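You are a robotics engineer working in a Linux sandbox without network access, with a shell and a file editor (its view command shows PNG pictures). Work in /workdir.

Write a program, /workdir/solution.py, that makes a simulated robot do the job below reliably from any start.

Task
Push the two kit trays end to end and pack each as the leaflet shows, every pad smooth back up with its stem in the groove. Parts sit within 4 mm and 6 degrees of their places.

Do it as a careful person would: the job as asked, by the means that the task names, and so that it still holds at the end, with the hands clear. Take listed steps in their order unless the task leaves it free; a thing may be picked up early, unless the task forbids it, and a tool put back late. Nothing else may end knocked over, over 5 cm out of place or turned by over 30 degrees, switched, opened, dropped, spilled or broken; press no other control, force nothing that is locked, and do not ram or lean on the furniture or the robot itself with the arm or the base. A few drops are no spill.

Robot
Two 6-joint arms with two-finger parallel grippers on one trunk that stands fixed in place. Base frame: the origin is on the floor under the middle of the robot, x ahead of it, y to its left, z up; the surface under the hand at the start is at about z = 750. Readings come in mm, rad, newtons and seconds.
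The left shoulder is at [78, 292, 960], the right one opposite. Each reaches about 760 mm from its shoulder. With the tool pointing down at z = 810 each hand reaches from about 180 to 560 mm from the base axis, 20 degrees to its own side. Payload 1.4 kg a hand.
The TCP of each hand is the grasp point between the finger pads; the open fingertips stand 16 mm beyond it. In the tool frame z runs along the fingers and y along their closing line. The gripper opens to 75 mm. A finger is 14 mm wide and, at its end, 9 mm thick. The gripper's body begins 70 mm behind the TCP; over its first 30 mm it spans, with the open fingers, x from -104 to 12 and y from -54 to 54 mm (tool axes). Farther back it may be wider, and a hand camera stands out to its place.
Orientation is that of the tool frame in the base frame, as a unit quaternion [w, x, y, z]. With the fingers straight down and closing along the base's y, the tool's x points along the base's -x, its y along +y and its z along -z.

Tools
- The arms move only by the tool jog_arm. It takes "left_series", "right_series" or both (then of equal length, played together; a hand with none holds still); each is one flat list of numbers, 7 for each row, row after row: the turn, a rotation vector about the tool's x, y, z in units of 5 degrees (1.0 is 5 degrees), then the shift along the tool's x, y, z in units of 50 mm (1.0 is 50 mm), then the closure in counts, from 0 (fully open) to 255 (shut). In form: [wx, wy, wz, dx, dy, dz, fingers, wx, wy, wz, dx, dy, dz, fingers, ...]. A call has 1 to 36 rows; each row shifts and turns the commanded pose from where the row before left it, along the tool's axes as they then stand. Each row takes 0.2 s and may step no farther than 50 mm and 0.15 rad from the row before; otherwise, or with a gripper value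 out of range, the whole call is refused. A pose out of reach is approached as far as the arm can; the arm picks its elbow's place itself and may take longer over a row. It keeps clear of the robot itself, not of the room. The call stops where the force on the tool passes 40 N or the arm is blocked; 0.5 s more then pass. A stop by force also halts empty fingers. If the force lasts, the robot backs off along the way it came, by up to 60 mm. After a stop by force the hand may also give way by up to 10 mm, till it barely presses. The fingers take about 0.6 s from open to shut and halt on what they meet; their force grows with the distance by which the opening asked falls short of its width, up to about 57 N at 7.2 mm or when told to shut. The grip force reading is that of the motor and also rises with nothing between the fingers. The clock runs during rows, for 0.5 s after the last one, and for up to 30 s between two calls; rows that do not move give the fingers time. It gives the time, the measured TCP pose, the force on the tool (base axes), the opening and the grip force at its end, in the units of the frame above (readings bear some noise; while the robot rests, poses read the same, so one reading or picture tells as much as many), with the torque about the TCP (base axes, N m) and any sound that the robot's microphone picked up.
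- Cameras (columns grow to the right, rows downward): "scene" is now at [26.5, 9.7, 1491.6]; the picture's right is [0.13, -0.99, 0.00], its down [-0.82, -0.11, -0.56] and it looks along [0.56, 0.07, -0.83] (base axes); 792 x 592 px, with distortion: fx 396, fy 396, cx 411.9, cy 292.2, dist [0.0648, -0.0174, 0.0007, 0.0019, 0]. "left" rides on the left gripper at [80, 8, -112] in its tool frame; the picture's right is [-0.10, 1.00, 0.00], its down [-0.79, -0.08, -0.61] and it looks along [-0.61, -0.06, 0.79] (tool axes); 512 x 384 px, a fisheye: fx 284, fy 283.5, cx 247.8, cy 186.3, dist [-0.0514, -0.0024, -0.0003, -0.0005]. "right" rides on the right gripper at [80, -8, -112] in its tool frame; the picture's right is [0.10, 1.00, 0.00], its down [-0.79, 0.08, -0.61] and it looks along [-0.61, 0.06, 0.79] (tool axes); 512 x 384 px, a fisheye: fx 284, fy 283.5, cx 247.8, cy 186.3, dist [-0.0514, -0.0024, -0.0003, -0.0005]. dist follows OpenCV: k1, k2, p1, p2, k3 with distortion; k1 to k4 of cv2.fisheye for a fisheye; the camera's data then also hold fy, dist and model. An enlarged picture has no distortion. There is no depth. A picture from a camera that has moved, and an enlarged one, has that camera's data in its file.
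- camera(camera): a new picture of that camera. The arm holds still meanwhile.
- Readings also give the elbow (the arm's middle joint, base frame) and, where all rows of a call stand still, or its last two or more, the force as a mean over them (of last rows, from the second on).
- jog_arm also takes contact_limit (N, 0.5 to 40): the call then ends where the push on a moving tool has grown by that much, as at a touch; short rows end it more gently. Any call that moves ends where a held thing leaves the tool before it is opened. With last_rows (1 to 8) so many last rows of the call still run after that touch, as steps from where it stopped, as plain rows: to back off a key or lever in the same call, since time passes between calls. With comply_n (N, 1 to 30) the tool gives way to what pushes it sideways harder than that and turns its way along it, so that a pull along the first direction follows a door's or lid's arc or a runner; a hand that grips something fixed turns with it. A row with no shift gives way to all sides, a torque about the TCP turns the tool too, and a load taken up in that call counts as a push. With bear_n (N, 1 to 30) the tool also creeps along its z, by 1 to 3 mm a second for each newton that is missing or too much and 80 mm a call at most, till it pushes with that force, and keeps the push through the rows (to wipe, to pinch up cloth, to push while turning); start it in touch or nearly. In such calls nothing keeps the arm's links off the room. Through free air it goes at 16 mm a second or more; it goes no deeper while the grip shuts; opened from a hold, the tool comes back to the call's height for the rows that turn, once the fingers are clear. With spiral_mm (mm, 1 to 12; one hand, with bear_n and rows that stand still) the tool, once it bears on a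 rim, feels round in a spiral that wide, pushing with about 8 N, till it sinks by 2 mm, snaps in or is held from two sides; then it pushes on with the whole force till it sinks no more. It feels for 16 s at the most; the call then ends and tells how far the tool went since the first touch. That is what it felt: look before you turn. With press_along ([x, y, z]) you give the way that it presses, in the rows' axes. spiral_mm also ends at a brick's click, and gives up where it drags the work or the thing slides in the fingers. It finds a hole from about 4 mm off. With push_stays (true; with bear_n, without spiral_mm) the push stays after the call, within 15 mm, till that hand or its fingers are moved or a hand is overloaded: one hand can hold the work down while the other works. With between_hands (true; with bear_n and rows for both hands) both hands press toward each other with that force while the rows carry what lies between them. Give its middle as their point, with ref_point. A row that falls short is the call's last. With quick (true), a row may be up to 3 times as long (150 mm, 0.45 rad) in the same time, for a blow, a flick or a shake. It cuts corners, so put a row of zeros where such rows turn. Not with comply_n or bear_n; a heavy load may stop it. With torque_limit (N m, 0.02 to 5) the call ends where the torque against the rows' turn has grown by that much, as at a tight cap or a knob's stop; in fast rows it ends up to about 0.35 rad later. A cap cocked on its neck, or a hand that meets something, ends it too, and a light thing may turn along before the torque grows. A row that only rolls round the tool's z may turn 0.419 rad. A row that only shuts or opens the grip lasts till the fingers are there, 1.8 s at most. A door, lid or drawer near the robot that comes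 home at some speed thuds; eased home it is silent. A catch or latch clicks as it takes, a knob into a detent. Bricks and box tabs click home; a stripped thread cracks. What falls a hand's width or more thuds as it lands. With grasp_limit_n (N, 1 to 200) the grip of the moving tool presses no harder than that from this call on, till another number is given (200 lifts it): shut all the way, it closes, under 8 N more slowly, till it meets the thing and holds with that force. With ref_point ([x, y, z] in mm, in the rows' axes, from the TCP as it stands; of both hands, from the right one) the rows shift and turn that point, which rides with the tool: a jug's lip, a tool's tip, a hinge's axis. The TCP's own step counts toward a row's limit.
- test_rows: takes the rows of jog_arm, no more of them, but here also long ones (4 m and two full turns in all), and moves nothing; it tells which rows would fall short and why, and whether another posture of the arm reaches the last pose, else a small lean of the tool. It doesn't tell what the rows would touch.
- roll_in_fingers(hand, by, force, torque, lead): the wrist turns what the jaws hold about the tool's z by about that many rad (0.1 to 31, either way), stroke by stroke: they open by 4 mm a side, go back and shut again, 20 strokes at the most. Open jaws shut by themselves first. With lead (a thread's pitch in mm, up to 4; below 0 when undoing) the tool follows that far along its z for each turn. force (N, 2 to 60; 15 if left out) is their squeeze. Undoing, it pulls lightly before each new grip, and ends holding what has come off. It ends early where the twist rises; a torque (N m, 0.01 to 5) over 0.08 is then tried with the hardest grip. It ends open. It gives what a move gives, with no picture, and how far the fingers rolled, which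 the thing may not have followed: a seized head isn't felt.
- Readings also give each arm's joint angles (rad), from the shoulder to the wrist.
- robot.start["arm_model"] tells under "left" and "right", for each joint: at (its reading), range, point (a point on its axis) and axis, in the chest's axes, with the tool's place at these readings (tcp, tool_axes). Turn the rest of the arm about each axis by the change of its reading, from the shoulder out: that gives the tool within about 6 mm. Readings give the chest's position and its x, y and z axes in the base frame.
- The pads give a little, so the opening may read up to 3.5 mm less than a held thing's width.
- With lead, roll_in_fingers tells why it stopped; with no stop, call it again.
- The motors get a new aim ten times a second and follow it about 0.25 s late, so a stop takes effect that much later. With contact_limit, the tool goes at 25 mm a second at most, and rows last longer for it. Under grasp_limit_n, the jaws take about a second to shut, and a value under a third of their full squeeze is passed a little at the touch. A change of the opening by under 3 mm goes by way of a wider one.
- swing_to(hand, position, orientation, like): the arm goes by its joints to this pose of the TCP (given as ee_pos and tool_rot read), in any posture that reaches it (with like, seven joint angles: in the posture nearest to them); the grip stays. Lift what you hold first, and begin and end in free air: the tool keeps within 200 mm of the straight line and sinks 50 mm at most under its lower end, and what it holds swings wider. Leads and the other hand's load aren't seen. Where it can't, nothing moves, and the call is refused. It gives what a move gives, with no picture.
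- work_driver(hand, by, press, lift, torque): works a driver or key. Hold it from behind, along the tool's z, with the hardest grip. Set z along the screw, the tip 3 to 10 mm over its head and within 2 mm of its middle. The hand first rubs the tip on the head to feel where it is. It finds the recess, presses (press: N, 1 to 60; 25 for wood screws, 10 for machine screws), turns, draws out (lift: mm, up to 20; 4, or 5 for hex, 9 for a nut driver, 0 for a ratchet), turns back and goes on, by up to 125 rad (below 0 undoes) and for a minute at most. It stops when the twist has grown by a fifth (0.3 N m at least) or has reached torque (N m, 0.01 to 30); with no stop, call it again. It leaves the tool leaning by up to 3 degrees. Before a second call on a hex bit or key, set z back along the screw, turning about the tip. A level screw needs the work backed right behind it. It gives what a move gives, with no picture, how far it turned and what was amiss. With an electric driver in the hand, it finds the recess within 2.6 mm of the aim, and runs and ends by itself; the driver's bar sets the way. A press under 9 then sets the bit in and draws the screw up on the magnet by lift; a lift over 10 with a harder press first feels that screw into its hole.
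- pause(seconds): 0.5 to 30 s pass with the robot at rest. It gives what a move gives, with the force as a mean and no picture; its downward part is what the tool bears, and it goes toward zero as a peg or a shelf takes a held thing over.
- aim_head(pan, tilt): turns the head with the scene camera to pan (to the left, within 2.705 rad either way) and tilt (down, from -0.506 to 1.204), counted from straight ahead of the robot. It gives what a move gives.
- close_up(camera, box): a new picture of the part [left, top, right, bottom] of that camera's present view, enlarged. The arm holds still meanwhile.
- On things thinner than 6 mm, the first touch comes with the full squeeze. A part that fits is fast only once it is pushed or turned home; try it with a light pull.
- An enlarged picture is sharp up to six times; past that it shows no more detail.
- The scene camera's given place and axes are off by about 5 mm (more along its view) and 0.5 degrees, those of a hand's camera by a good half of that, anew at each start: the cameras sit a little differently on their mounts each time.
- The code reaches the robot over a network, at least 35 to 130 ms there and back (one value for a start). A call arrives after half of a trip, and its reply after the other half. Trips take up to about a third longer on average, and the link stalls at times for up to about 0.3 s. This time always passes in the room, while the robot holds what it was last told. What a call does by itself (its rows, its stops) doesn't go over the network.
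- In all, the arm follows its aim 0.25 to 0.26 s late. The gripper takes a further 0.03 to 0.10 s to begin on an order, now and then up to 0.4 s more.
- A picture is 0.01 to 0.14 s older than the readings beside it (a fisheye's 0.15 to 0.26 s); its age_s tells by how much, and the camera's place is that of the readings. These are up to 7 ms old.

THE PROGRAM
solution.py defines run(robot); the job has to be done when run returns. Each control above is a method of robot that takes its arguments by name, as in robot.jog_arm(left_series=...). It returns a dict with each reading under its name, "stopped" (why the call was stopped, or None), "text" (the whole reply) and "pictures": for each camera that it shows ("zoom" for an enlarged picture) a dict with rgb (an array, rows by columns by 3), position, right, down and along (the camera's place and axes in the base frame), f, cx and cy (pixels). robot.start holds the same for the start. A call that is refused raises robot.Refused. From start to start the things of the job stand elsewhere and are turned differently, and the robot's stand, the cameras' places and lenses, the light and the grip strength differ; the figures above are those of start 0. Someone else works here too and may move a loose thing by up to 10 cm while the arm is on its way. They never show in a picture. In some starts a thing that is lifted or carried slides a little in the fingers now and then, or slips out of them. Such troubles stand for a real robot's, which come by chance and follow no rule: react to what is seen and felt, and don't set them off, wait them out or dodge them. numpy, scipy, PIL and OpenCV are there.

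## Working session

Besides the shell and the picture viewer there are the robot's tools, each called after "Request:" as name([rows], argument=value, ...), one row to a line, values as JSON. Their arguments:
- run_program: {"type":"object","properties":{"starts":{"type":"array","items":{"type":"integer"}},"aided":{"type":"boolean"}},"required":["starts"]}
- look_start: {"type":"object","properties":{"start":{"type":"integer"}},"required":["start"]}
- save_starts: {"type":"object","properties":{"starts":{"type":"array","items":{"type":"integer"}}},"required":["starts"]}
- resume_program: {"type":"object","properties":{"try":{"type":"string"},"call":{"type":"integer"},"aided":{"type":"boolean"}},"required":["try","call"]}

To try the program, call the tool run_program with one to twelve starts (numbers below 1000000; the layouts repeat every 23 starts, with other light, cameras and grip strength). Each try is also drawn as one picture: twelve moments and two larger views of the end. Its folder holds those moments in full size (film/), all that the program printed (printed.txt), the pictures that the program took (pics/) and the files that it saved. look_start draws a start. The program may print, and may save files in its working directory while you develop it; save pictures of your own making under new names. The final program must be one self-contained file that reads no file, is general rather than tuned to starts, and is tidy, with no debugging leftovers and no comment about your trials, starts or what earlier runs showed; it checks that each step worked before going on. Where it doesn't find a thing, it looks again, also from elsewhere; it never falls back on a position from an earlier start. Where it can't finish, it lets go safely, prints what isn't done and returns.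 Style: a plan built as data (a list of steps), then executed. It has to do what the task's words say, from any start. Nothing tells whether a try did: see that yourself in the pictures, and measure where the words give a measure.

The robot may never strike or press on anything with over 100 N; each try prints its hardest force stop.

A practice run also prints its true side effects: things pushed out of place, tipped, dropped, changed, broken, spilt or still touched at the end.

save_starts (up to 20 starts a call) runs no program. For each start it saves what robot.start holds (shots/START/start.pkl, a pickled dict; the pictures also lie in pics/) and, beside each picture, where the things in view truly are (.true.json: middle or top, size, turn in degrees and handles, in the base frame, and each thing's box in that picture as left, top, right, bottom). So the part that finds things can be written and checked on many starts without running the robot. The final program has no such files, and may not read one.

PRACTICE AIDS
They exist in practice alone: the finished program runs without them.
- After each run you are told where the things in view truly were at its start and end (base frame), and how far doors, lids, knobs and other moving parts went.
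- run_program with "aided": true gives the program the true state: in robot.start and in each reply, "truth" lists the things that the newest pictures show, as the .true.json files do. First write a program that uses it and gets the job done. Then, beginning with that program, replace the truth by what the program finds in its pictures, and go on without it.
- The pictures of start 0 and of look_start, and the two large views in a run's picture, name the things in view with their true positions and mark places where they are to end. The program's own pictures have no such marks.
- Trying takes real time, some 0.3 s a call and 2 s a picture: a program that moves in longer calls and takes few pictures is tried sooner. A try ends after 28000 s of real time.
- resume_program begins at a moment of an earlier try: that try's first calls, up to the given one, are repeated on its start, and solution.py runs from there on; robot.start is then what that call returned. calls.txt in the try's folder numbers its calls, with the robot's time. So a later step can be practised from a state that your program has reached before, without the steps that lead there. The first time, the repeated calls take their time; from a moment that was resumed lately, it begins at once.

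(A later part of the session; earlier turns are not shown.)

Request:
run_program(starts=[15], aided=true)

```text
start 15: the program ran to its end; ended at 81 s after 59 calls; force stops 0; side effects: none; picture: runs/012_start15/film.png
truly, at the start (base frame, mm): kit post middle [518.0, 149.0, 804.0], turned 0.0 degrees; kit link arm middle [281.0, -416.0, 764.0], turned -81.0 degrees; kit charging pad middle [330.0, 424.0, 788.0], turned -83.0 degrees; kit screw pouch middle [484.0, -392.0, 771.0], turned -83.0 degrees; kit cable bundle middle [378.0, -405.0, 764.0], turned -85.0 degrees; kit tray middle [360.0, -159.0, 801.0], turned -86.0 degrees; kit post middle [518.0, -96.0, 804.0], turned 0.0 degrees; kit link arm middle [328.0, -410.0, 764.0], turned -84.0 degrees; kit charging pad middle [474.0, 436.0, 788.0], turned -88.0 degrees; kit screw pouch middle [534.0, -387.0, 771.0], turned -83.0 degrees; kit cable bundle middle [434.0, -398.0, 764.0], turned -82.0 degrees; kit tray middle [338.0, 180.0, 801.0], turned -90.0 degrees; small parts board middle [400.0, -402.0, 759.0], turned -83.0 degrees; post rest middle [508.0, 25.0, 775.0], turned -90.0 degrees; pad rest middle [402.0, 430.0, 767.0], turned -86.0 degrees; leaflet middle [666.0, 44.0, 1017.0], turned -90.0 degrees
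truly, at the end (base frame, mm): kit post middle [518.0, 149.0, 804.0], turned 0.0 degrees; kit link arm middle [281.0, -416.0, 764.0], turned -81.0 degrees; kit charging pad middle [330.0, 424.0, 788.0], turned -83.0 degrees; kit screw pouch middle [484.0, -392.0, 771.0], turned -83.0 degrees; kit cable bundle middle [378.0, -405.0, 764.0], turned -85.0 degrees; kit tray middle [386.0, -113.0, 801.0], turned -92.0 degrees; kit post middle [518.0, -96.0, 804.0], turned 0.0 degrees; kit link arm middle [328.0, -410.0, 764.0], turned -84.0 degrees; kit charging pad middle [474.0, 436.0, 788.0], turned -88.0 degrees; kit screw pouch middle [534.0, -387.0, 771.0], turned -83.0 degrees; kit cable bundle middle [434.0, -398.0, 764.0], turned -82.0 degrees; kit tray middle [338.0, 180.0, 801.0], turned -90.0 degrees; small parts board middle [400.0, -402.0, 759.0], turned -83.0 degrees; pad rest middle [402.0, 430.0, 767.0], turned -86.0 degrees; post rest middle [508.0, 25.0, 775.0], turned -90.0 degrees; leaflet middle [666.0, 44.0, 1017.0], turned -90.0 degrees
 -4.2 -0.4 -0.4 -0.2 -0. ]
  v10 r tray1: True 0.99 L596 d=[-1.8, -1.8, 0.4, -0.1, 0.2, -0.1]
  v11 s tray1: True 0.90 L624 d=[-0.3, 0.3, -0.2, 0.1, -0.0, 0.0]
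in tray [363.6, -161.1, 749.9, 0.1, -0.0, 3.2] hand in tray [-20.6, -19.0, 86.6, 0.1, -0.1, 0.1] F [-0.7 -0.9  3.5]
  v12 s tray1: True 0.90 L624 d=[-0.1, 0.1, -0.4, 0.0, 0.1, -0.0]
X-26 tray [363.4, -161.0, 749.5, 0.1, 0.0, 3.2] hand in tray [-21.0, -18.3, 86.4, 0.2, -0.4, -0.1] F [3.2 0.2 5.7]
  v13 s tray1: True 0.90 L620 d=[0.0, -0.1, 0.0, -0.0, 0.0, -0.0]
X-31 tray [363.4, -161.1, 749.6, 0.1, 0.0, 3.1] hand in tray [-22.4, -18.2, 85.4, 0.8, -2.1, -0.4] F [3.7 0.3 2.1]
  v14 s tray1: True 0.90 L620 d=[-16.0, -0.6, -0.2, -0.0, -0.0, 0.6]
X-41 tray [347.5, -162.6, 749.4, 0.1, 0.0, 3.7] hand in tray [-23.6, -18.0, 87.2, 0.0, -0.0, -0.8] F [3.1 0.7 2.7]
  v15 s tray1: True 0.90 L620 d=[-0.3, -0.1, -0.0, 0.0, 0.1, -0.0]
X-21 tray [347.2, -162.7, 749.3, 0.1, 0.1, 3.7] hand in tray [-21.5, -20.3, 89.3, -0.6, 2.3, -0.2] F [-3.2 -0.7  6. ]
  v16 s tray1: True 0.93 L620 d=[17.7, 0.8, 0.2, -0.0, 0.3, -0.2]
X-11 tray [364.9, -160.7, 749.5, 0.1, 0.4, 3.5] hand in tray [-19.5, -20.7, 88.6, -0.5, 1.5, 0.2] F [-5.6 -1.2  4.5]
  v17 s tray1: True 0.92 L620 d=[18.8, 0.5, 0.1, 0.1, -0.3, -0.5]
X-1 tray [383.6, -159.1, 749.5, 0.1, 0.1, 3.0] hand in tray [-19.0, -20.8, 86.3, 0.2, -0.6, -0.1] F [-5.1 -0.6  2.2]
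  v18 s tray1: True 0.93 L560 d=[-3.8, -1.2, 0.3, -0.3, -0.3, 0.1]
out tray [379.8, -160.5, 749.8, -0.2, -0.2, 3.1] hand in tray [-27.1, -24.1, 126.1, -1.1, 1.3, -0.2] F [ 3.6 -0.5 -1.8]
  v19 s tray1: True 0.95 L616 d=[-0.8, 0.6, -0.4, 0.2, 0.2, 0.0]
in tray [379.0, -159.9, 749.4, 0.1, -0.0, 3.1] hand in tray [-18.5, -87.8, 104.3, -0.0, -0.7, 0.1] F [ 0.9 -0.5  5.3]
  v20 s tray1: True 0.94 L620 d=[-0.2, 0.1, -0.5, 0.0, 0.0, 0.0]
Y75 tray [378.8, -159.9, 748.9, 0.1, 0.0, 3.1] hand in tray [-18.1, -89.7, 103.3, 2.0, -0.7, 0.0] F [0.8 3.2 9.7]
  v21 s tray1: False 0.34/0.39 L616 d=[13.1, -3.6, 2.7, 0.9, -1.5, -6.9]
Y60 tray [378.8, -159.9, 748.9, 0.1, 0.0, 3.1] hand in tray [-18.4, -109.1, 105.2, 2.0, -1.2, 0.0] F [-0.9  1.9 14.7]
  v22 s tray1: False 0.11/0.09 L668 d=[-13.5, -4.9, -0.0, -0.0, -0.4, -0.4]
Y40 tray [378.8, -159.9, 748.9, 0.1, 0.0, 3.1] hand in tray [-27.5, -154.9, 77.8, -5.4, 1.9, -0.5] F [-0.3  1.   0.6]
  v23 s tray1: False 0.52/0.49 L752 d=[11.8, 12.5, 0.1, -0.1, -0.4, -5.6]
out tray [378.8, -159.9, 748.9, 0.1, 0.0, 3.1] hand in tray [-20.0, -124.0, 150.3, 0.3, -0.3, -0.2] F [-0.5 -0.7 -1.4]
```

```bash
cd /workdir; ls; ls src dev runs; cat src/10_geometry.py
```

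```text
dev
pics
runs
shots
solution.py
src
start0
v
dev:
S.py
base.py
build.py
bundle.py
bundle2.py
cal8.pkl
cal8.py
cam.py
cloud.npy
debug.py
eyes.pkl
eyes2.pkl
f_cab.py
f_cab2.py
f_fing.py
f_fing2.py
f_fing3.py
f_link.py
f_link2.py
f_post.py
fing.pkl
fit0.py
fit1.py
fuse.py
kerr.py
kin.py
lay.py
leaf.py
leaf2.py
leaf3.py
leaf4.py
leaf5.py
lib0.py
mvs.pkl
mvs.py
padrel.pkl
places.py
planviews.py
post.pkl
pv2.py
pv3.py
reach.py
shp.py
slices.py
t1.pkl
t1.py
t2.py
t_search.py
tours.txt
trk.py
tv.py
v15.pkl
views0.pkl
views1.pkl
x_push.py
x_survey.py

runs:
002_start1
004_start0
005_start14
005_start15
006_start15
007_start15
008_start15
009_start15
010_start0
010_start17
010_start2
010_start6
011_start15
012_start15

src:
10_geometry.py
20_shapes.py
30_vision.py
40_arm.py
50_sight.py
import collections
import copy
import functools
import math

import cv2
import numpy as np
from scipy.spatial import ConvexHull

DEG = math.pi / 180
TABLE = 750.0


# ---------------------------------------------------------------- poses

def pose(shift=(0, 0, 0), turn=(0, 0, 0)):
    """A 4 x 4 pose from a shift (mm) and a rotation vector (rad)."""
    out = np.eye(4)
    out[:3, :3] = cv2.Rodrigues(np.array(turn, float))[0]
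    out[:3, 3] = shift
    return out


def about(axis, degrees):
    return pose(turn=np.eye(3)["xyz".index(axis)] * degrees * DEG)


def inverse(frame):
    out = np.eye(4)
    out[:3, :3] = frame[:3, :3].T
    out[:3, 3] = -frame[:3, :3].T @ frame[:3, 3]
    return out


def from_six(six):
    return pose(six[:3], six[3:])


def to_six(frame):
    """The shift and the rotation vector of a pose."""
    turn = frame[:3, :3]
    sine = np.array([turn[2, 1] - turn[1, 2], turn[0, 2] - turn[2, 0], turn[1, 0] - turn[0, 1]]) / 2
    size, cosine = np.linalg.norm(sine), (np.trace(turn) - 1) / 2
    if size < 1e-4:
        return np.r_[frame[:3, 3], sine if cosine > 0 else cv2.Rodrigues(turn)[0].ravel()]
    return np.r_[frame[:3, 3], sine * math.atan2(size, cosine) / size]


def difference(goal, now):
    """The shift and the turn, in base axes, that lead from one pose to another."""
    return np.r_[goal[:3, 3] - now[:3, 3], to_six(goal @ inverse(now))[3:]]


def moved(frame, shift=(0, 0, 0), turn=(0, 0, 0)):
    """A pose shifted along the base axes and turned about its own origin."""
    out = pose(turn=turn) @ frame
    out[:3, 3] = frame[:3, 3] + shift
    return out


def carry(frame, points):
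    return np.asarray(points, float) @ frame[:3, :3].T + frame[:3, 3]


def flat(x, y, z, degrees):
    return pose((x, y, z), (0, 0, degrees * DEG))


def heading(frame):
    """Where a pose's x axis points, in degrees."""
    return math.degrees(math.atan2(frame[1, 0] - frame[0, 1], frame[0, 0] + frame[1, 1]))


def wrapped(degrees):
    return (degrees + 180) % 360 - 180


def frame_of(axes, position):
    """A pose from three measured axes (rows) and a position."""
    left, _, right = np.linalg.svd(np.array(axes, float).T)
    out = pose(position)
    out[:3, :3] = left @ right
    return out


def quaternion_pose(position, quaternion):
    w, vector = quaternion[0], np.array(quaternion[1:], float)
    size = np.linalg.norm(vector) + 1e-12
    return pose(position, vector / size * 2 * math.atan2(size, w))


def sigmas(shift, degrees):
    """Six standard deviations from shifts in mm and turns in degrees."""
    return np.r_[np.broadcast_to(shift, 3), np.broadcast_to(degrees, 3) * DEG]


# ---------------------------------------------------------------- kinematics

class Chain:
    """The six joints of one arm."""

    JOINTS = [0, 1, 3, 4, 5, 6]

    def __init__(self, start, side):
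        model = start["arm_model"][side]
        chest = frame_of(start["chest axes"], start["chest position"])
        self.rest = np.array(model["at"])[self.JOINTS]
        self.range = np.array(model["range"])[self.JOINTS]
        self.points = carry(chest, np.array(model["point"])[self.JOINTS])
        self.axes = np.array(model["axis"])[self.JOINTS] @ chest[:3, :3].T
        self.axes /= np.linalg.norm(self.axes, axis=1, keepdims=True)
        self.tool = chest @ frame_of(model["tool_axes"], model["tcp"])

    def links(self, angles):
        """The tool's pose, and a point on and the direction of each joint's axis."""
        frame, points, axes = np.eye(4), [], []
        for point, axis, angle in zip(self.points, self.axes, angles - self.rest):
            points.append(frame[:3, :3] @ point + frame[:3, 3])
            axes.append(frame[:3, :3] @ axis)
            step = pose(turn=axis * angle)
            step[:3, 3] = point - step[:3, :3] @ point
            frame = frame @ step
        return frame @ self.tool, np.array(points), np.array(axes)

    def forward(self, angles):
        return self.links(angles)[0]

    def weight(self, angles, load):
        """The rough torque of gravity (N m) on each joint, with a load in kg."""
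        tool, points, axes = self.links(angles)
        masses = [(0.9, (points[1] + points[2]) / 2, 2), (0.9, (points[2] + points[3]) / 2, 3),
                  (0.4, points[3], 3), (0.4, points[4], 4),
                  (0.9, carry(tool, (-35, 0, -100)), 6), (load, tool[:3, 3], 6)]
        torque = np.zeros(6)
        for mass, centre, joints in masses:
            lever = centre - points[:joints]
            torque[:joints] += mass * 9.81e-3 * (lever[:, 0] * axes[:joints, 1] - lever[:, 1] * axes[:joints, 0])
        return torque

    def posture(self, goal):
        """Joint angles with the elbow up for a pose, and the reach (mm) that is left to spare."""
        wrist, pointing = carry(goal, (-44, 0, -166)) - self.points[0], goal[:3, 2]
        swing = math.atan2(wrist[1], wrist[0])
        outward, sideways = carry(about("z", -swing / DEG), pointing)[:2]
        pitch = math.atan2(outward, -pointing[2])
        reach = math.hypot(wrist[0], wrist[1]) - 20 - 74 * math.sin(pitch)
        rise = wrist[2] - 41 + 74 * math.cos(pitch)
        span = math.hypot(reach, rise)
        bend = math.acos(np.clip((264 ** 2 + 252.2 ** 2 - span ** 2) / (2 * 264 * 252.2), -1, 1))
        upper = math.atan2(reach, rise) - math.asin(252.2 * math.sin(bend) / min(span, 516.2))
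        lower = upper + math.pi - bend
        mirror = np.sign(self.axes[0, 2])
        angles = np.array([mirror * swing, upper, math.pi + 0.24 - bend, math.pi - 0.24 - pitch - lower,
                           math.pi / 2 - mirror * math.asin(sideways), 0.0])
        tool, _, axes = self.links(angles)
        angles[5] = heading(inverse(tool) @ goal) * DEG * np.sign(axes[5] @ tool[:3, 2])
        to_stops = np.minimum(angles - self.range[:, 0], self.range[:, 1] - angles).min()
        return angles, min(516 - span, 200 * to_stops)
```

```bash
cd /workdir; cat src/20_shapes.py
```

```text
# ---------------------------------------------------------------- shapes
# Each shape is a set of convex solids. A tray's frame lies under its middle, x away from the
# groove's side and y towards the cable's end; a part's axes are those of its tray when packed.

def block(xs, ys, zs):
    return np.array([(x, y, z) for x in xs for y in ys for z in zs], float)


def slab(half_x, half_y, radius, levels, centre=(0, 0)):
    """An upright solid with rounded corners; levels are (height, inset) pairs."""
    angles = np.arange(32) * math.pi / 16 + math.pi / 32
    ring = np.c_[np.cos(angles), np.sin(angles)]
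    core = np.sign(ring) * (half_x - radius, half_y - radius) + centre
    return np.vstack([np.c_[core + ring * (radius - inset), np.full(32, z)] for z, inset in levels])


def peg(centre, radius, low, high):
    return slab(radius, radius, radius, [(low, 0), (high, 0)], centre)


def axle(levels):
    """A round solid along y; levels are (y, radius) pairs."""
    angles = np.arange(48) * math.pi / 24
    return np.vstack([np.c_[r * np.cos(angles), np.full(48, y), r * np.sin(angles)] for y, r in levels])


def prism(profile, ys):
    return np.array([(x, y, z) for x, z in profile for y in ys], float)


def sheet(plan, zs):
    return np.array([(x, y, z) for x, y in plan for z in zs], float)


def planes_of(solid):
    return np.unique(ConvexHull(solid).equations.round(3), axis=0)


class Shape:
    """tone: its colour; step: the spacing of outline points; rough: how far (mm) the real outline
    strays; share and length: how much of the outline must be found; drawn: how many of the
    solids give an outline; walls: what hides other things, where not the solids themselves."""

    def __init__(self, solids, tone, step=2.0, rough=0.15, share=0.5, length=60, drawn=None, walls=None):
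        self.solids, self.tone, self.step, self.rough = solids, tone, step, rough
        self.share, self.length, self.drawn = share, length, drawn
        self.planes = [planes_of(solid) for solid in solids]
        self.blockers = [planes_of(solid) for solid in walls] if walls else self.planes
        self.points = np.vstack(solids)
        self.middle = (self.points.min(0) + self.points.max(0)) / 2


TRAY = Shape(
    [slab(73.5, 117.5, 10.5, [(97, 0), (100, 0), (101.5, 0.4), (102.6, 1.5), (103, 3)])], "pulp",
    step=4.0, rough=0.25, share=0.65, length=160,
    walls=[block((-73, 73), (107, 117), (97, 103)), block((-73, 73), (-117, -106), (97, 103)),
           block((-73, -63), (-117, 117), (97, 103)), block((64, 73), (-117, 117), (97, 103)),
           block((-66, 66), (106, 109), (30, 100)), block((-66, 66), (-108, -105), (0, 100)),
           block((-66, -63), (-108, 108), (30, 100)), block((-66, -33), (-66, 28), (30, 100)),
           block((-66, -33), (70, 85), (30, 100)), block((12, 34), (-4, 28), (30, 96)),
           block((12, 34), (-80, -44), (30, 96)), block((12, 66), (-80, 28), (30, 69)),
           block((34, 66), (17, 30), (30, 100)), block((57, 66), (-80, -14), (30, 94)),
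           block((34, 66), (28, 71), (30, 87)), block((12, 66), (69, 107), (30, 60))])
BOARD = Shape([block((-150, 150), (-65, 65), (2, 6))], "grey", step=4.0, length=160)
POST = Shape([axle([(-99.5, 38.6), (-97.3, 43.8), (-94.5, 46), (-89, 43.8), (-86.9, 38.6)]),
              axle([(-90, 19.1), (97, 19.1), (99.5, 18)]),
              np.vstack([axle([(32.9, 40), (56.8, 40)]) + (-0.3, 0, 1.1), prism([(37, 43.1)], (32.9, 56.8))]),
              peg((54.1, 44.9), 10.9, 34.9, 42.9), block((33, 54.1), (34, 55.8), (34.9, 40.9))],
             "dark", step=3.0, rough=0.3)
LINK = Shape([block((-8.5, 8.5), (-37.5, 40), (0, 14.2)), peg((0, 44.3), 10.7, 0, 16), peg((0, -45.3), 9.3, 0, 14)],
             "steel", share=0.65)
PAD = Shape([slab(50.9, 43, 11.5, [(0, 1.7), (1.7, 0), (6.4, 0), (7.9, 1.5)]), block((-63, -49), (-4.2, 4.2), (1, 7.4))],
            "dark", step=3.0, share=0.65)
CABLE = Shape([sheet([(-42, -4), (-41, 4.8), (-36, 10.5), (-28, 13.3), (-21, 14.2), (2, 6.4), (2, -3), (-20.4, -9.9),
                      (-29, -9.8), (-37.6, -7.6)], (1.5, 10)),
               sheet([(2, 6.4), (24.6, 13.5), (34.8, 11.7), (41.6, 8.7), (46, 3), (45, -3), (35.8, -8.6), (23.6, -9.2),
                      (2, -3)], (1.5, 10)),
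               block((15, 36), (-7.6, 7.6), (8, 16)), block((-36, -19), (0, 7), (8, 14)),
               block((37, 49), (-7, 5), (9, 14.5)), block((-43, -36), (0, 7), (10, 13.5)),
               block((-4, 4), (-10, 7), (2, 15))], "dark", rough=0.4, share=0.6, drawn=4)
CREST = [(-27.5, 0.2, -0.8), (-22.3, 0.7, -2.2), (-18.8, 0, -3.5), (-14, 1.3, -1.7), (-8.6, 2, -1.2), (-4, 0.2, -3),
         (-2, 0.8, -2.6), (0.7, 0.6, -2.2), (4.5, 0.3, -3), (11, 1.7, -2.2), (16, 0.3, -3.2), (20.3, 1.8, -2.5),
         (24.8, 0.2, -2.8), (28.7, 0.8, 0)]
POUCH = Shape([sheet([(x - 0.7, y + 0.8) for x, *ys in pair for y in ys], (29, 29.2)) for pair in zip(CREST, CREST[1:])],
              "grey", step=1.0, rough=0.3, share=0.75, length=40, walls=[block((-33, 33), (-2.5, 2.5), (0, 29))])
LIMB = Shape([peg((0, 0), 42, -30, 290)[::4]], "any")
FINGER = [(16, 6.2, -5.1, 0.4, 3.0), (12, 6.5, -9.3, 0.5, 3.5), (0, 7, -17, 0, 5.2), (-12, 7.3, -27, 0.5, 7.0),
          (-25, 7.5, -39.5, 1.4, 12.1), (-38, 7.5, -54, 2.9, 17.5), (-50, 7.5, -78, 4, 22.5), (-64, 8, -100, 4, 25)]


@functools.lru_cache(None)
def hand_shape(gap):
    """The gripper in the tool's frame; FINGER gives z, both edges' x, and the inner and outer y."""
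    levels = [np.array([(front, inner, z), (front, outer, z), (back, inner, z), (back, 0.8 * outer, z)])
              + (0, gap / 2, 0) for z, front, back, inner, outer in FINGER]
    pieces = [np.vstack(pair) * (1, side, 1) for pair in zip(levels, levels[1:]) for side in (1, -1)]
    body = [block((-104, 10), (-50, 50), (-85, -64)), peg((-44, 0), 36, -250, -85)[::4]]
    walls = [np.vstack(pieces[first:last:2]) for first, last in ((0, 6), (1, 6), (6, 14), (7, 14))]
    return Shape(pieces + body, "dark", share=0.7, length=150, drawn=10, walls=walls + body)
```

```bash
cd /workdir; cat src/30_vision.py
```

```text
# ---------------------------------------------------------------- pictures

class View:
    """A picture with its lens; arm is the arm that carried the camera, if any."""

    def __init__(self, picture, arm=None):
        self.rgb = picture["rgb"]
        self.size = np.array(self.rgb.shape[1::-1])
        self.model, self.dist = picture.get("model"), picture.get("dist")
        self.focal = np.array([picture["f"], picture.get("fy", picture["f"])])
        self.centre = np.array([picture["cx"], picture["cy"]])
        self.given = frame_of([picture[key] for key in ("right", "down", "along")], picture["position"])
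        self.arm, self.tones, self.slopes = arm, {}, {}

    def pixels(self, points):
        """Where points in the camera's frame appear."""
        radius = np.hypot(points[..., :1], points[..., 1:2]) + 1e-9
        if self.model == "fisheye":
            angle = np.arctan2(radius, points[..., 2:])
            bent = np.minimum(angle, 1.5) ** 2
            plane = points[..., :2] / radius * angle * np.polyval([*self.dist[::-1], 1], bent)
        else:
            plane = points[..., :2] / np.maximum(points[..., 2:], 1)
        if self.model == "radial":
            k1, k2, p1, p2, k3 = self.dist
            x, y = plane[..., :1], plane[..., 1:]
            r2 = np.minimum(x * x + y * y, 3)
            plane = plane * (1 + k1 * r2 + k2 * r2 ** 2 + k3 * r2 ** 3) + np.concatenate(
                [2 * p1 * x * y + p2 * (r2 + 2 * x * x), p1 * (r2 + 2 * y * y) + 2 * p2 * x * y], -1)
        return plane * self.focal + self.centre

    def shows(self, pixels, border=4):
        inside = ((pixels > border) & (pixels < self.size - 1 - border)).all(-1)
        if self.model == "fisheye":
            inside &= np.linalg.norm(pixels - self.centre, axis=-1) < 0.93 * self.focal[0]
        return inside

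    def tone(self, name):
        """A grey picture in which things of that colour stand out bright."""
        if name not in self.tones:
            red, green, blue = cv2.split(cv2.GaussianBlur(self.rgb.astype(np.float32), (0, 0), 0.6))
            colour = np.maximum(np.maximum(green - red, red - blue), 0)
            self.tones[name] = {"dark": lambda: -(green + 1.5 * colour),
                                "steel": lambda: -(green + 1.5 * colour - 5 * np.clip(blue - green, -8, 8) + 40),
                                "pulp": lambda: red + np.maximum(red - blue, 0),
                                "grey": lambda: green - np.minimum(1.5 * colour, green)}[name]()
        return self.tones[name]

    def slope(self, name, blur):
        """The tone's gradient, scaled so that any clear edge has about length 1."""
        if (name, blur) not in self.slopes:
            tone = cv2.GaussianBlur(self.tone(name), (0, 0), blur)
            slope = np.dstack([cv2.Sobel(tone, -1, 1, 0), cv2.Sobel(tone, -1, 0, 1)]) * blur / 8
            floor = 0.04 * (np.abs(tone) + 30)
            self.slopes[name, blur] = slope / (np.linalg.norm(slope, axis=2) + floor)[..., None]
        return self.slopes[name, blur]


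def sample(image, pixels):
    pixels = pixels.astype(np.float32)
    return cv2.remap(image, pixels[..., 0], pixels[..., 1], cv2.INTER_LINEAR, borderMode=cv2.BORDER_REPLICATE)


def crossing(planes, eye, rays, margin):
    """How far along each ray it enters a convex solid; infinite where it misses."""
    towards = rays @ planes[:, :3].T
    towards[np.abs(towards) < 1e-9] = 1e-9
    depth = (margin - planes[:, :3] @ eye - planes[:, 3]) / towards
    enter = np.where(towards < 0, depth, 0).max(1)
    return np.where(enter < np.where(towards > 0, depth, np.inf).min(1), enter, np.inf)


def outline(shape, relative, step):
    """Points and tangents, in a shape's frame, of its outline as seen from a camera."""
    eye = inverse(relative)[:3, 3]
    points, tangents = [], []
    for index, solid in enumerate(shape.solids[:shape.drawn]):
        seen = carry(relative, solid)
        axis = seen.mean(0) / np.linalg.norm(seen.mean(0))
        across = np.cross((0, 1, 0), axis)
        plane = seen @ np.array([across, np.cross(axis, across)]).T / np.maximum(seen @ axis, 1)[:, None]
        corners = solid[cv2.convexHull((plane * 1000).astype(np.float32), returnPoints=False)[:, 0]]
        sides = np.roll(corners, -1, 0) - corners
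        ends = np.r_[0, np.cumsum(np.linalg.norm(sides, axis=1))]
        along = np.arange(step / 2, ends[-1], step)
        side = np.searchsorted(ends, along) - 1
        tangent = sides[side] / np.diff(ends)[side, None]
        point = corners[side] + tangent * (along - ends[side])[:, None]
        free = np.ones(len(point), bool)
        for other, planes in enumerate(shape.planes):
            if other != index:
                free &= np.isinf(crossing(planes, eye, point - eye, 0.4))
        points.append(point[free])
        tangents.append(tangent[free])
    return np.vstack(points), np.vstack(tangents)


def edges(view, shape, relative, others, margin=2.0, border=4):
    """The unhidden outline: its points, pixels, outward normals and the pixels' Jacobians."""
    points, tangents = outline(shape, relative, shape.step)
    seen = carry(relative, points)
    free = view.shows(view.pixels(seen), border) & (seen[:, 2] > 10)
    for other, place in others:
        back = inverse(place)
        rays = seen @ back[:3, :3].T
        alike = other.tone == shape.tone != "pulp"
        for planes in other.blockers:
            free &= crossing(planes, back[:3, 3], rays, margin if other.tone != "pulp" else 0) > (1e9 if alike else 1)
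    points, tangents, seen = points[free], tangents[free], seen[free]
    pixels = view.pixels(seen)
    slope = np.stack([view.pixels(seen + axis * 0.01) - pixels for axis in relative[:3, :3].T], 2) / 0.01
    along = np.einsum("nij,nj->ni", slope, tangents)
    normals = along[:, ::-1] * (1, -1) / (np.linalg.norm(along, axis=1, keepdims=True) + 1e-9)
    return points, pixels, normals, np.concatenate([slope, np.cross(points[:, None], slope)], 2)


def nearest_edge(tone, pixels, normals, reach):
    """Offset along each normal of the best fall in tone within reach, and its contrast."""
    offsets = np.arange(-reach - 1, reach + 1.01, 0.5)
    values = sample(tone, pixels[:, None] + offsets[None, :, None] * normals[:, None])
    fall, offsets = values[:, :-4] - values[:, 4:], offsets[2:-2]
    level = np.abs(values[:, :-4]) + np.abs(values[:, 4:]) + 40
    peak = (fall[:, 1:-1] >= fall[:, :-2]) & (fall[:, 1:-1] > fall[:, 2:])
    merit = np.where(peak, np.minimum(fall / level, 0.2)[:, 1:-1], 0) * np.exp(-(offsets[1:-1] / reach) ** 2)
    rows, best = np.arange(len(pixels)), merit.argmax(1) + 1
    before, top, after = (fall[rows, best + i] for i in (-1, 0, 1))
    fine = np.clip(0.5 * (before - after) / np.minimum(before - 2 * top + after, -1e-6), -1, 1)
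    return offsets[best] + 0.5 * fine, np.where(merit.max(1) > 0, top / level[rows, best], 0)


def scatter(view, shape, relative, spread, others):
    """The most likely offset of a shape's pose, by trying many within its spread."""
    _, pixels, normals, jacobian = edges(view, shape, relative, others)
    if len(pixels) < 12:
        return np.zeros(6)
    keep = np.linspace(0, len(pixels) - 1, min(len(pixels), 110)).astype(int)
    pixels, normals, jacobian = pixels[keep], normals[keep], jacobian[keep].reshape(-1, 6)
    root = np.linalg.cholesky(spread)
    moves = (jacobian @ root).astype(np.float32)
    width = math.sqrt((moves ** 2).sum() / len(keep))
    blur = max(1.0, min(4.0, round(width / 4)))
    random = np.random.default_rng(0)
    tried = random.standard_normal((int(np.clip(40 * (width / blur) ** 2, 600, 12000)), 6)) * 1.3
    _, gains, directions = np.linalg.svd(moves / math.sqrt(len(keep)), full_matrices=False)
    for blur in (blur, max(1.0, blur / 2), max(1.0, blur / 2), 1.0):
        where = pixels + (tried.astype(np.float32) @ moves.T).reshape(len(tried), -1, 2)
        match = -(sample(view.slope(shape.tone, blur), where) * normals).sum(2)
        score = (match * np.abs(match)).mean(1) - 0.004 * (tried ** 2).sum(1)
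        best = tried[np.argsort(-score)[:25]]
        jitter = random.standard_normal((25, 40, 6)) * np.minimum(0.5 * blur / (gains + 1e-9), 0.5)
        jitter[:, 0] = 0
        tried = (best[:, None] + jitter @ directions).reshape(-1, 6)
    return root @ best[0]


Fit = collections.namedtuple("Fit", "pose information pull share length")


def register(view, shape, relative, spread, others):
    """Fit a shape's outline to a picture.

    Returns the pose seen from the camera, the information that the edges hold on it, their
    pull away from it, the share of the outline that was found and the outline's length in mm.
    """
    spread = spread + np.diag(sigmas(0.05, 0.02) ** 2)
    offset = scatter(view, shape, relative, spread, others)
    prior, tone = np.linalg.inv(spread), view.tone(shape.tone)
    scale = view.focal[0] / np.linalg.norm(carry(relative, shape.middle))
    noise = math.hypot(0.3, shape.rough * scale)
    for reach in np.maximum((5, 4, 3, 3, 2.5), 3 * noise).round(0):
        points, pixels, normals, jacobian = edges(view, shape, relative @ from_six(offset), others)
        if len(points) < 12:
            return Fit(relative, None, None, 0, 0)
        gap, contrast = nearest_edge(tone, pixels, normals, reach)
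        rows, step = np.einsum("ni,nij->nj", normals, jacobian), np.zeros(6)
        for _ in range(4):
            miss = gap - rows @ step
            weight = np.clip(contrast / 0.06, 0, 1) ** 2 / (1 + (miss / max(noise, reach / 5)) ** 2) ** 2
            weight *= shape.step / 12 / noise ** 2
            information, pull = rows.T @ (rows * weight[:, None]), rows.T @ (weight * gap)
            step = np.linalg.solve(information + prior, pull - prior @ offset)
        offset = to_six(from_six(offset) @ from_six(step))
    found = (np.abs(gap - rows @ step) < 2.2 * noise) & (contrast > 0.03)
    return Fit(relative @ from_six(offset), information, pull - information @ step, found.mean(),
               len(found) * shape.step)


def search(view, eye, shape, resting, region, headings, count):
    """The best few poses, with scores, of a shape that lies anywhere in a region (xs, ys).

    The picture is redrawn as if the camera looked straight down, so that a shift of the
    thing is a shift of its outline.
    """
    level, cell = carry(resting, shape.middle)[2], 0.7 * shape.step
    rim = np.linalg.norm(shape.points - shape.middle, axis=1).max() * 1.3 + 8
    xs, ys = (np.arange(high + rim, low - rim, -cell) for low, high in region)
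    ground = np.stack(np.broadcast_arrays(xs[:, None], ys, level), -1)
    pixels = view.pixels(carry(inverse(eye), ground))
    flat_view = View({"rgb": sample(view.rgb, pixels), "f": (eye[2, 3] - level) / cell,
                      "cx": (ys[0] - eye[1, 3]) / cell, "cy": (xs[0] - eye[0, 3]) / cell, "position": eye[:3, 3],
                      "right": (0, -1, 0), "down": (-1, 0, 0), "along": (0, 0, -1)})
    slope = flat_view.slope(shape.tone, 1.0) * view.shows(pixels)[..., None].astype(np.float32)
    border, middle = int(rim / cell), np.array([len(ys) // 2, len(xs) // 2])
    rows, columns = len(xs) - 2 * border, len(ys) - 2 * border
    scores = np.zeros((len(headings), rows, columns), np.float32)
    for score, turn in zip(scores, headings):
        frame = flat(xs[middle[1]], ys[middle[0]], 0, turn) @ resting
        _, where, normals, _ = edges(flat_view, shape, inverse(flat_view.given) @ frame, [], border=-1e4)
        keep = np.linspace(0, len(where) - 1, 70).astype(int)
        for (u, v), normal in zip(np.clip(where[keep] - middle + border, 0, 2 * border).round().astype(int),
                                  normals[keep].astype(np.float32)):
            patch = slope[v:v + rows, u:u + columns]
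            match = np.maximum(patch[..., 0] * -normal[0] - patch[..., 1] * normal[1], 0)
            score += match * match / 70
    found, best, apart = [], scores.max(0), int(np.ptp(shape.points, axis=0)[:2].min() / 2 / cell) + 8
    for _ in range(count):
        row, column = np.unravel_index(best.argmax(), best.shape)
        turn = headings[scores[:, row, column].argmax()]
        found.append((flat(xs[row + border], ys[column + border], 0, turn) @ resting, best[row, column]))
        best[max(row - apart, 0):row + apart, max(column - apart, 0):column + apart] = 0
    return found


# ---------------------------------------------------------------- what the robot believes

class Thing:
    """Something with a shape; its pose counts from the base, or from the hand that holds it."""

    def __init__(self, name, shape, kind=None):
        self.name, self.shape, self.kind = name, shape, kind
        self.frame, self.holder = None, None


class World:
    """One Kalman filter over the errors of the cameras and arms and the poses of all things."""

    JOINT_ERROR = np.array([0.6, 1.0, 1.5, 3.0, 3.0, 3.0]) * DEG
    JOINT_SAG = np.array([0.01, 0.1, 0.1, 0.6, 0.6, 0.3]) * DEG
    PLAY = sigmas(0.9, 0.25)

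    def __init__(self):
        self.mean, self.cov, self.blocks = np.zeros(0), np.zeros((0, 0)), {}
        self.things, self.arms = [], []
        self.forget("scene", sigmas((3.5, 3.5, 6), 0.5))

    def add_arm(self, arm):
        self.arms.append(arm)
        for part, spread in (("joints", self.JOINT_ERROR), ("sag", self.JOINT_SAG), ("stand", sigmas(1.5, 0.1)),
                             ("play", self.PLAY), ("mount", sigmas(2.0, 0.25))):
            self.forget((arm, part), spread)
        self.put(arm.fingers, self.hand(arm), sigmas(0.1, 0.05), arm)

    def forget(self, key, spread):
        """Start six numbers of the state afresh."""
        if key not in self.blocks:
            self.blocks[key] = np.arange(6) + len(self.mean)
            self.mean, self.cov = np.pad(self.mean, (0, 6)), np.pad(self.cov, (0, 6))
        block = self.blocks[key]
        self.mean[block], self.cov[block], self.cov[:, block] = 0, 0, 0
        self.cov[block, block] = spread ** 2

    def loosen(self, key, spread, pivot=None):
        """Allow for an unknown move, along and about the axes of a pivot."""
        root = np.diag(spread)
        if pivot is not None:
            turn = pivot[:3, :3]
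            root = np.block([[turn, np.cross(pivot[:3, 3], turn.T).T], [np.zeros((3, 3)), turn]]) @ root
        self.cov[np.ix_(self.blocks[key], self.blocks[key])] += root @ root.T

    def fade(self, arm, travel):
        """An arm's play changes as it moves."""
        block, kept = self.blocks[arm, "play"], math.exp(-travel / 200)
        self.mean[block] *= kept
        self.cov[block] *= kept
        self.cov[:, block] *= kept
        self.loosen((arm, "play"), self.PLAY * math.sqrt(1 - kept ** 2))

    def put(self, thing, frame, spread, holder=None):
        """Take a thing to be at a pose in the base frame; a held thing's spread counts at the TCP."""
        if thing not in self.things:
            self.things.append(thing)
        thing.frame, thing.holder = inverse(self.hand(holder)) @ frame if holder else frame, holder
        self.forget(thing, 0 * spread)
        self.loosen(thing, spread, inverse(thing.frame) if holder else None)

    def drop(self, thing):
        if thing in self.things:
            self.things.remove(thing)
        thing.frame, thing.holder = None, None

    def value(self, key):
        return self.mean[self.blocks[key]]

    def warp(self, arm, angles):
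        """What turns a hand's reading into its true pose, at these joint readings."""
        bent = angles + self.value((arm, "joints")) + self.value((arm, "sag")) * arm.chain.weight(angles, arm.load)
        stand, play = self.value((arm, "stand")), self.value((arm, "play"))
        tool = arm.chain.forward(bent)
        tool = moved(tool, stand[:3] + np.cross(stand[3:], tool[:3, 3] - arm.chain.points[0]), stand[3:])
        return moved(tool, play[:3], play[3:]) @ inverse(arm.chain.forward(angles))

    def hand(self, arm):
        return self.warp(arm, arm.angles) @ arm.reading

    def eye(self, view):
        if view.arm:
            return self.hand(view.arm) @ view.arm.mount @ from_six(self.value((view.arm, "mount")))
        return view.given @ from_six(self.value("scene"))

    def place(self, thing):
        own = thing.frame @ from_six(self.value(thing))
        return self.hand(thing.holder) @ own if thing.holder else own

    def relative(self, view, thing):
        if view.arm and thing.holder is view.arm:
            mount = view.arm.mount @ from_six(self.value((view.arm, "mount")))
            return inverse(mount) @ thing.frame @ from_six(self.value(thing))
        return inverse(self.eye(view)) @ self.place(thing)

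    def sensitivity(self, view, thing, about_pose):
        """A thing's pose in a view, counted from about_pose, and its Jacobian by the state."""
        keys = [thing, (view.arm, "mount") if view.arm else "scene"]
        for arm in {view.arm} ^ {thing.holder}:
            keys += [(arm, part) for part in ("joints", "sag", "stand", "play")] if arm else []
        back = inverse(about_pose)
        here = to_six(back @ self.relative(view, thing))
        jacobian = np.zeros((6, len(self.mean)))
        for index in np.concatenate([self.blocks[key] for key in keys]):
            self.mean[index] += 1e-3
            jacobian[:, index] = (to_six(back @ self.relative(view, thing)) - here) / 1e-3
            self.mean[index] -= 1e-3
        return here, jacobian

    def match(self, view, thing, slack=0.0):
        """Fit a thing in a picture, near where it is believed to be."""
        expected = self.relative(view, thing)
        jacobian = self.sensitivity(view, thing, expected)[1]
        spread = jacobian @ self.cov @ jacobian.T + np.diag(sigmas(slack, slack / 2) ** 2)
        return register(view, thing.shape, expected, spread, self.around(view, thing))

    def around(self, view, thing):
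        """All that may hide a thing in a view, as shapes with their poses."""
        others = [(other.shape, self.relative(view, other)) for other in self.things if other is not thing]
        back = inverse(self.eye(view))
        return others + [(LIMB, back @ limb) for arm in self.arms if arm is not view.arm for limb in arm.limbs()]

    def observe(self, view, thing):
        """Find a thing in a picture and learn from it: True, False if it isn't there, None if it is hidden."""
        fit = self.match(view, thing)
        if fit.length < thing.shape.length:
            return None
        if fit.share < thing.shape.share + 0.15:
            fit = max(fit, self.match(view, thing, 2.0), key=lambda each: each.share)
        if fit.share < thing.shape.share:
            return False
        self.learn(view, thing, fit)
        return True

    def learn(self, view, thing, fit):
        soften = np.linalg.inv(np.eye(6) + fit.information @ np.diag(sigmas(0.15, 0.08) ** 2))
        information, pull, before = soften @ fit.information, soften @ fit.pull, self.mean.copy()
        for _ in range(3):
            here, jacobian = self.sensitivity(view, thing, fit.pose)
            shared = self.cov @ jacobian.T
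            gain = shared @ np.linalg.inv(np.eye(6) + information @ jacobian @ shared)
            self.mean = before + gain @ (pull - information @ (here + jacobian @ (before - self.mean)))
        self.cov -= gain @ information @ shared.T
        self.cov = (self.cov + self.cov.T) / 2
```

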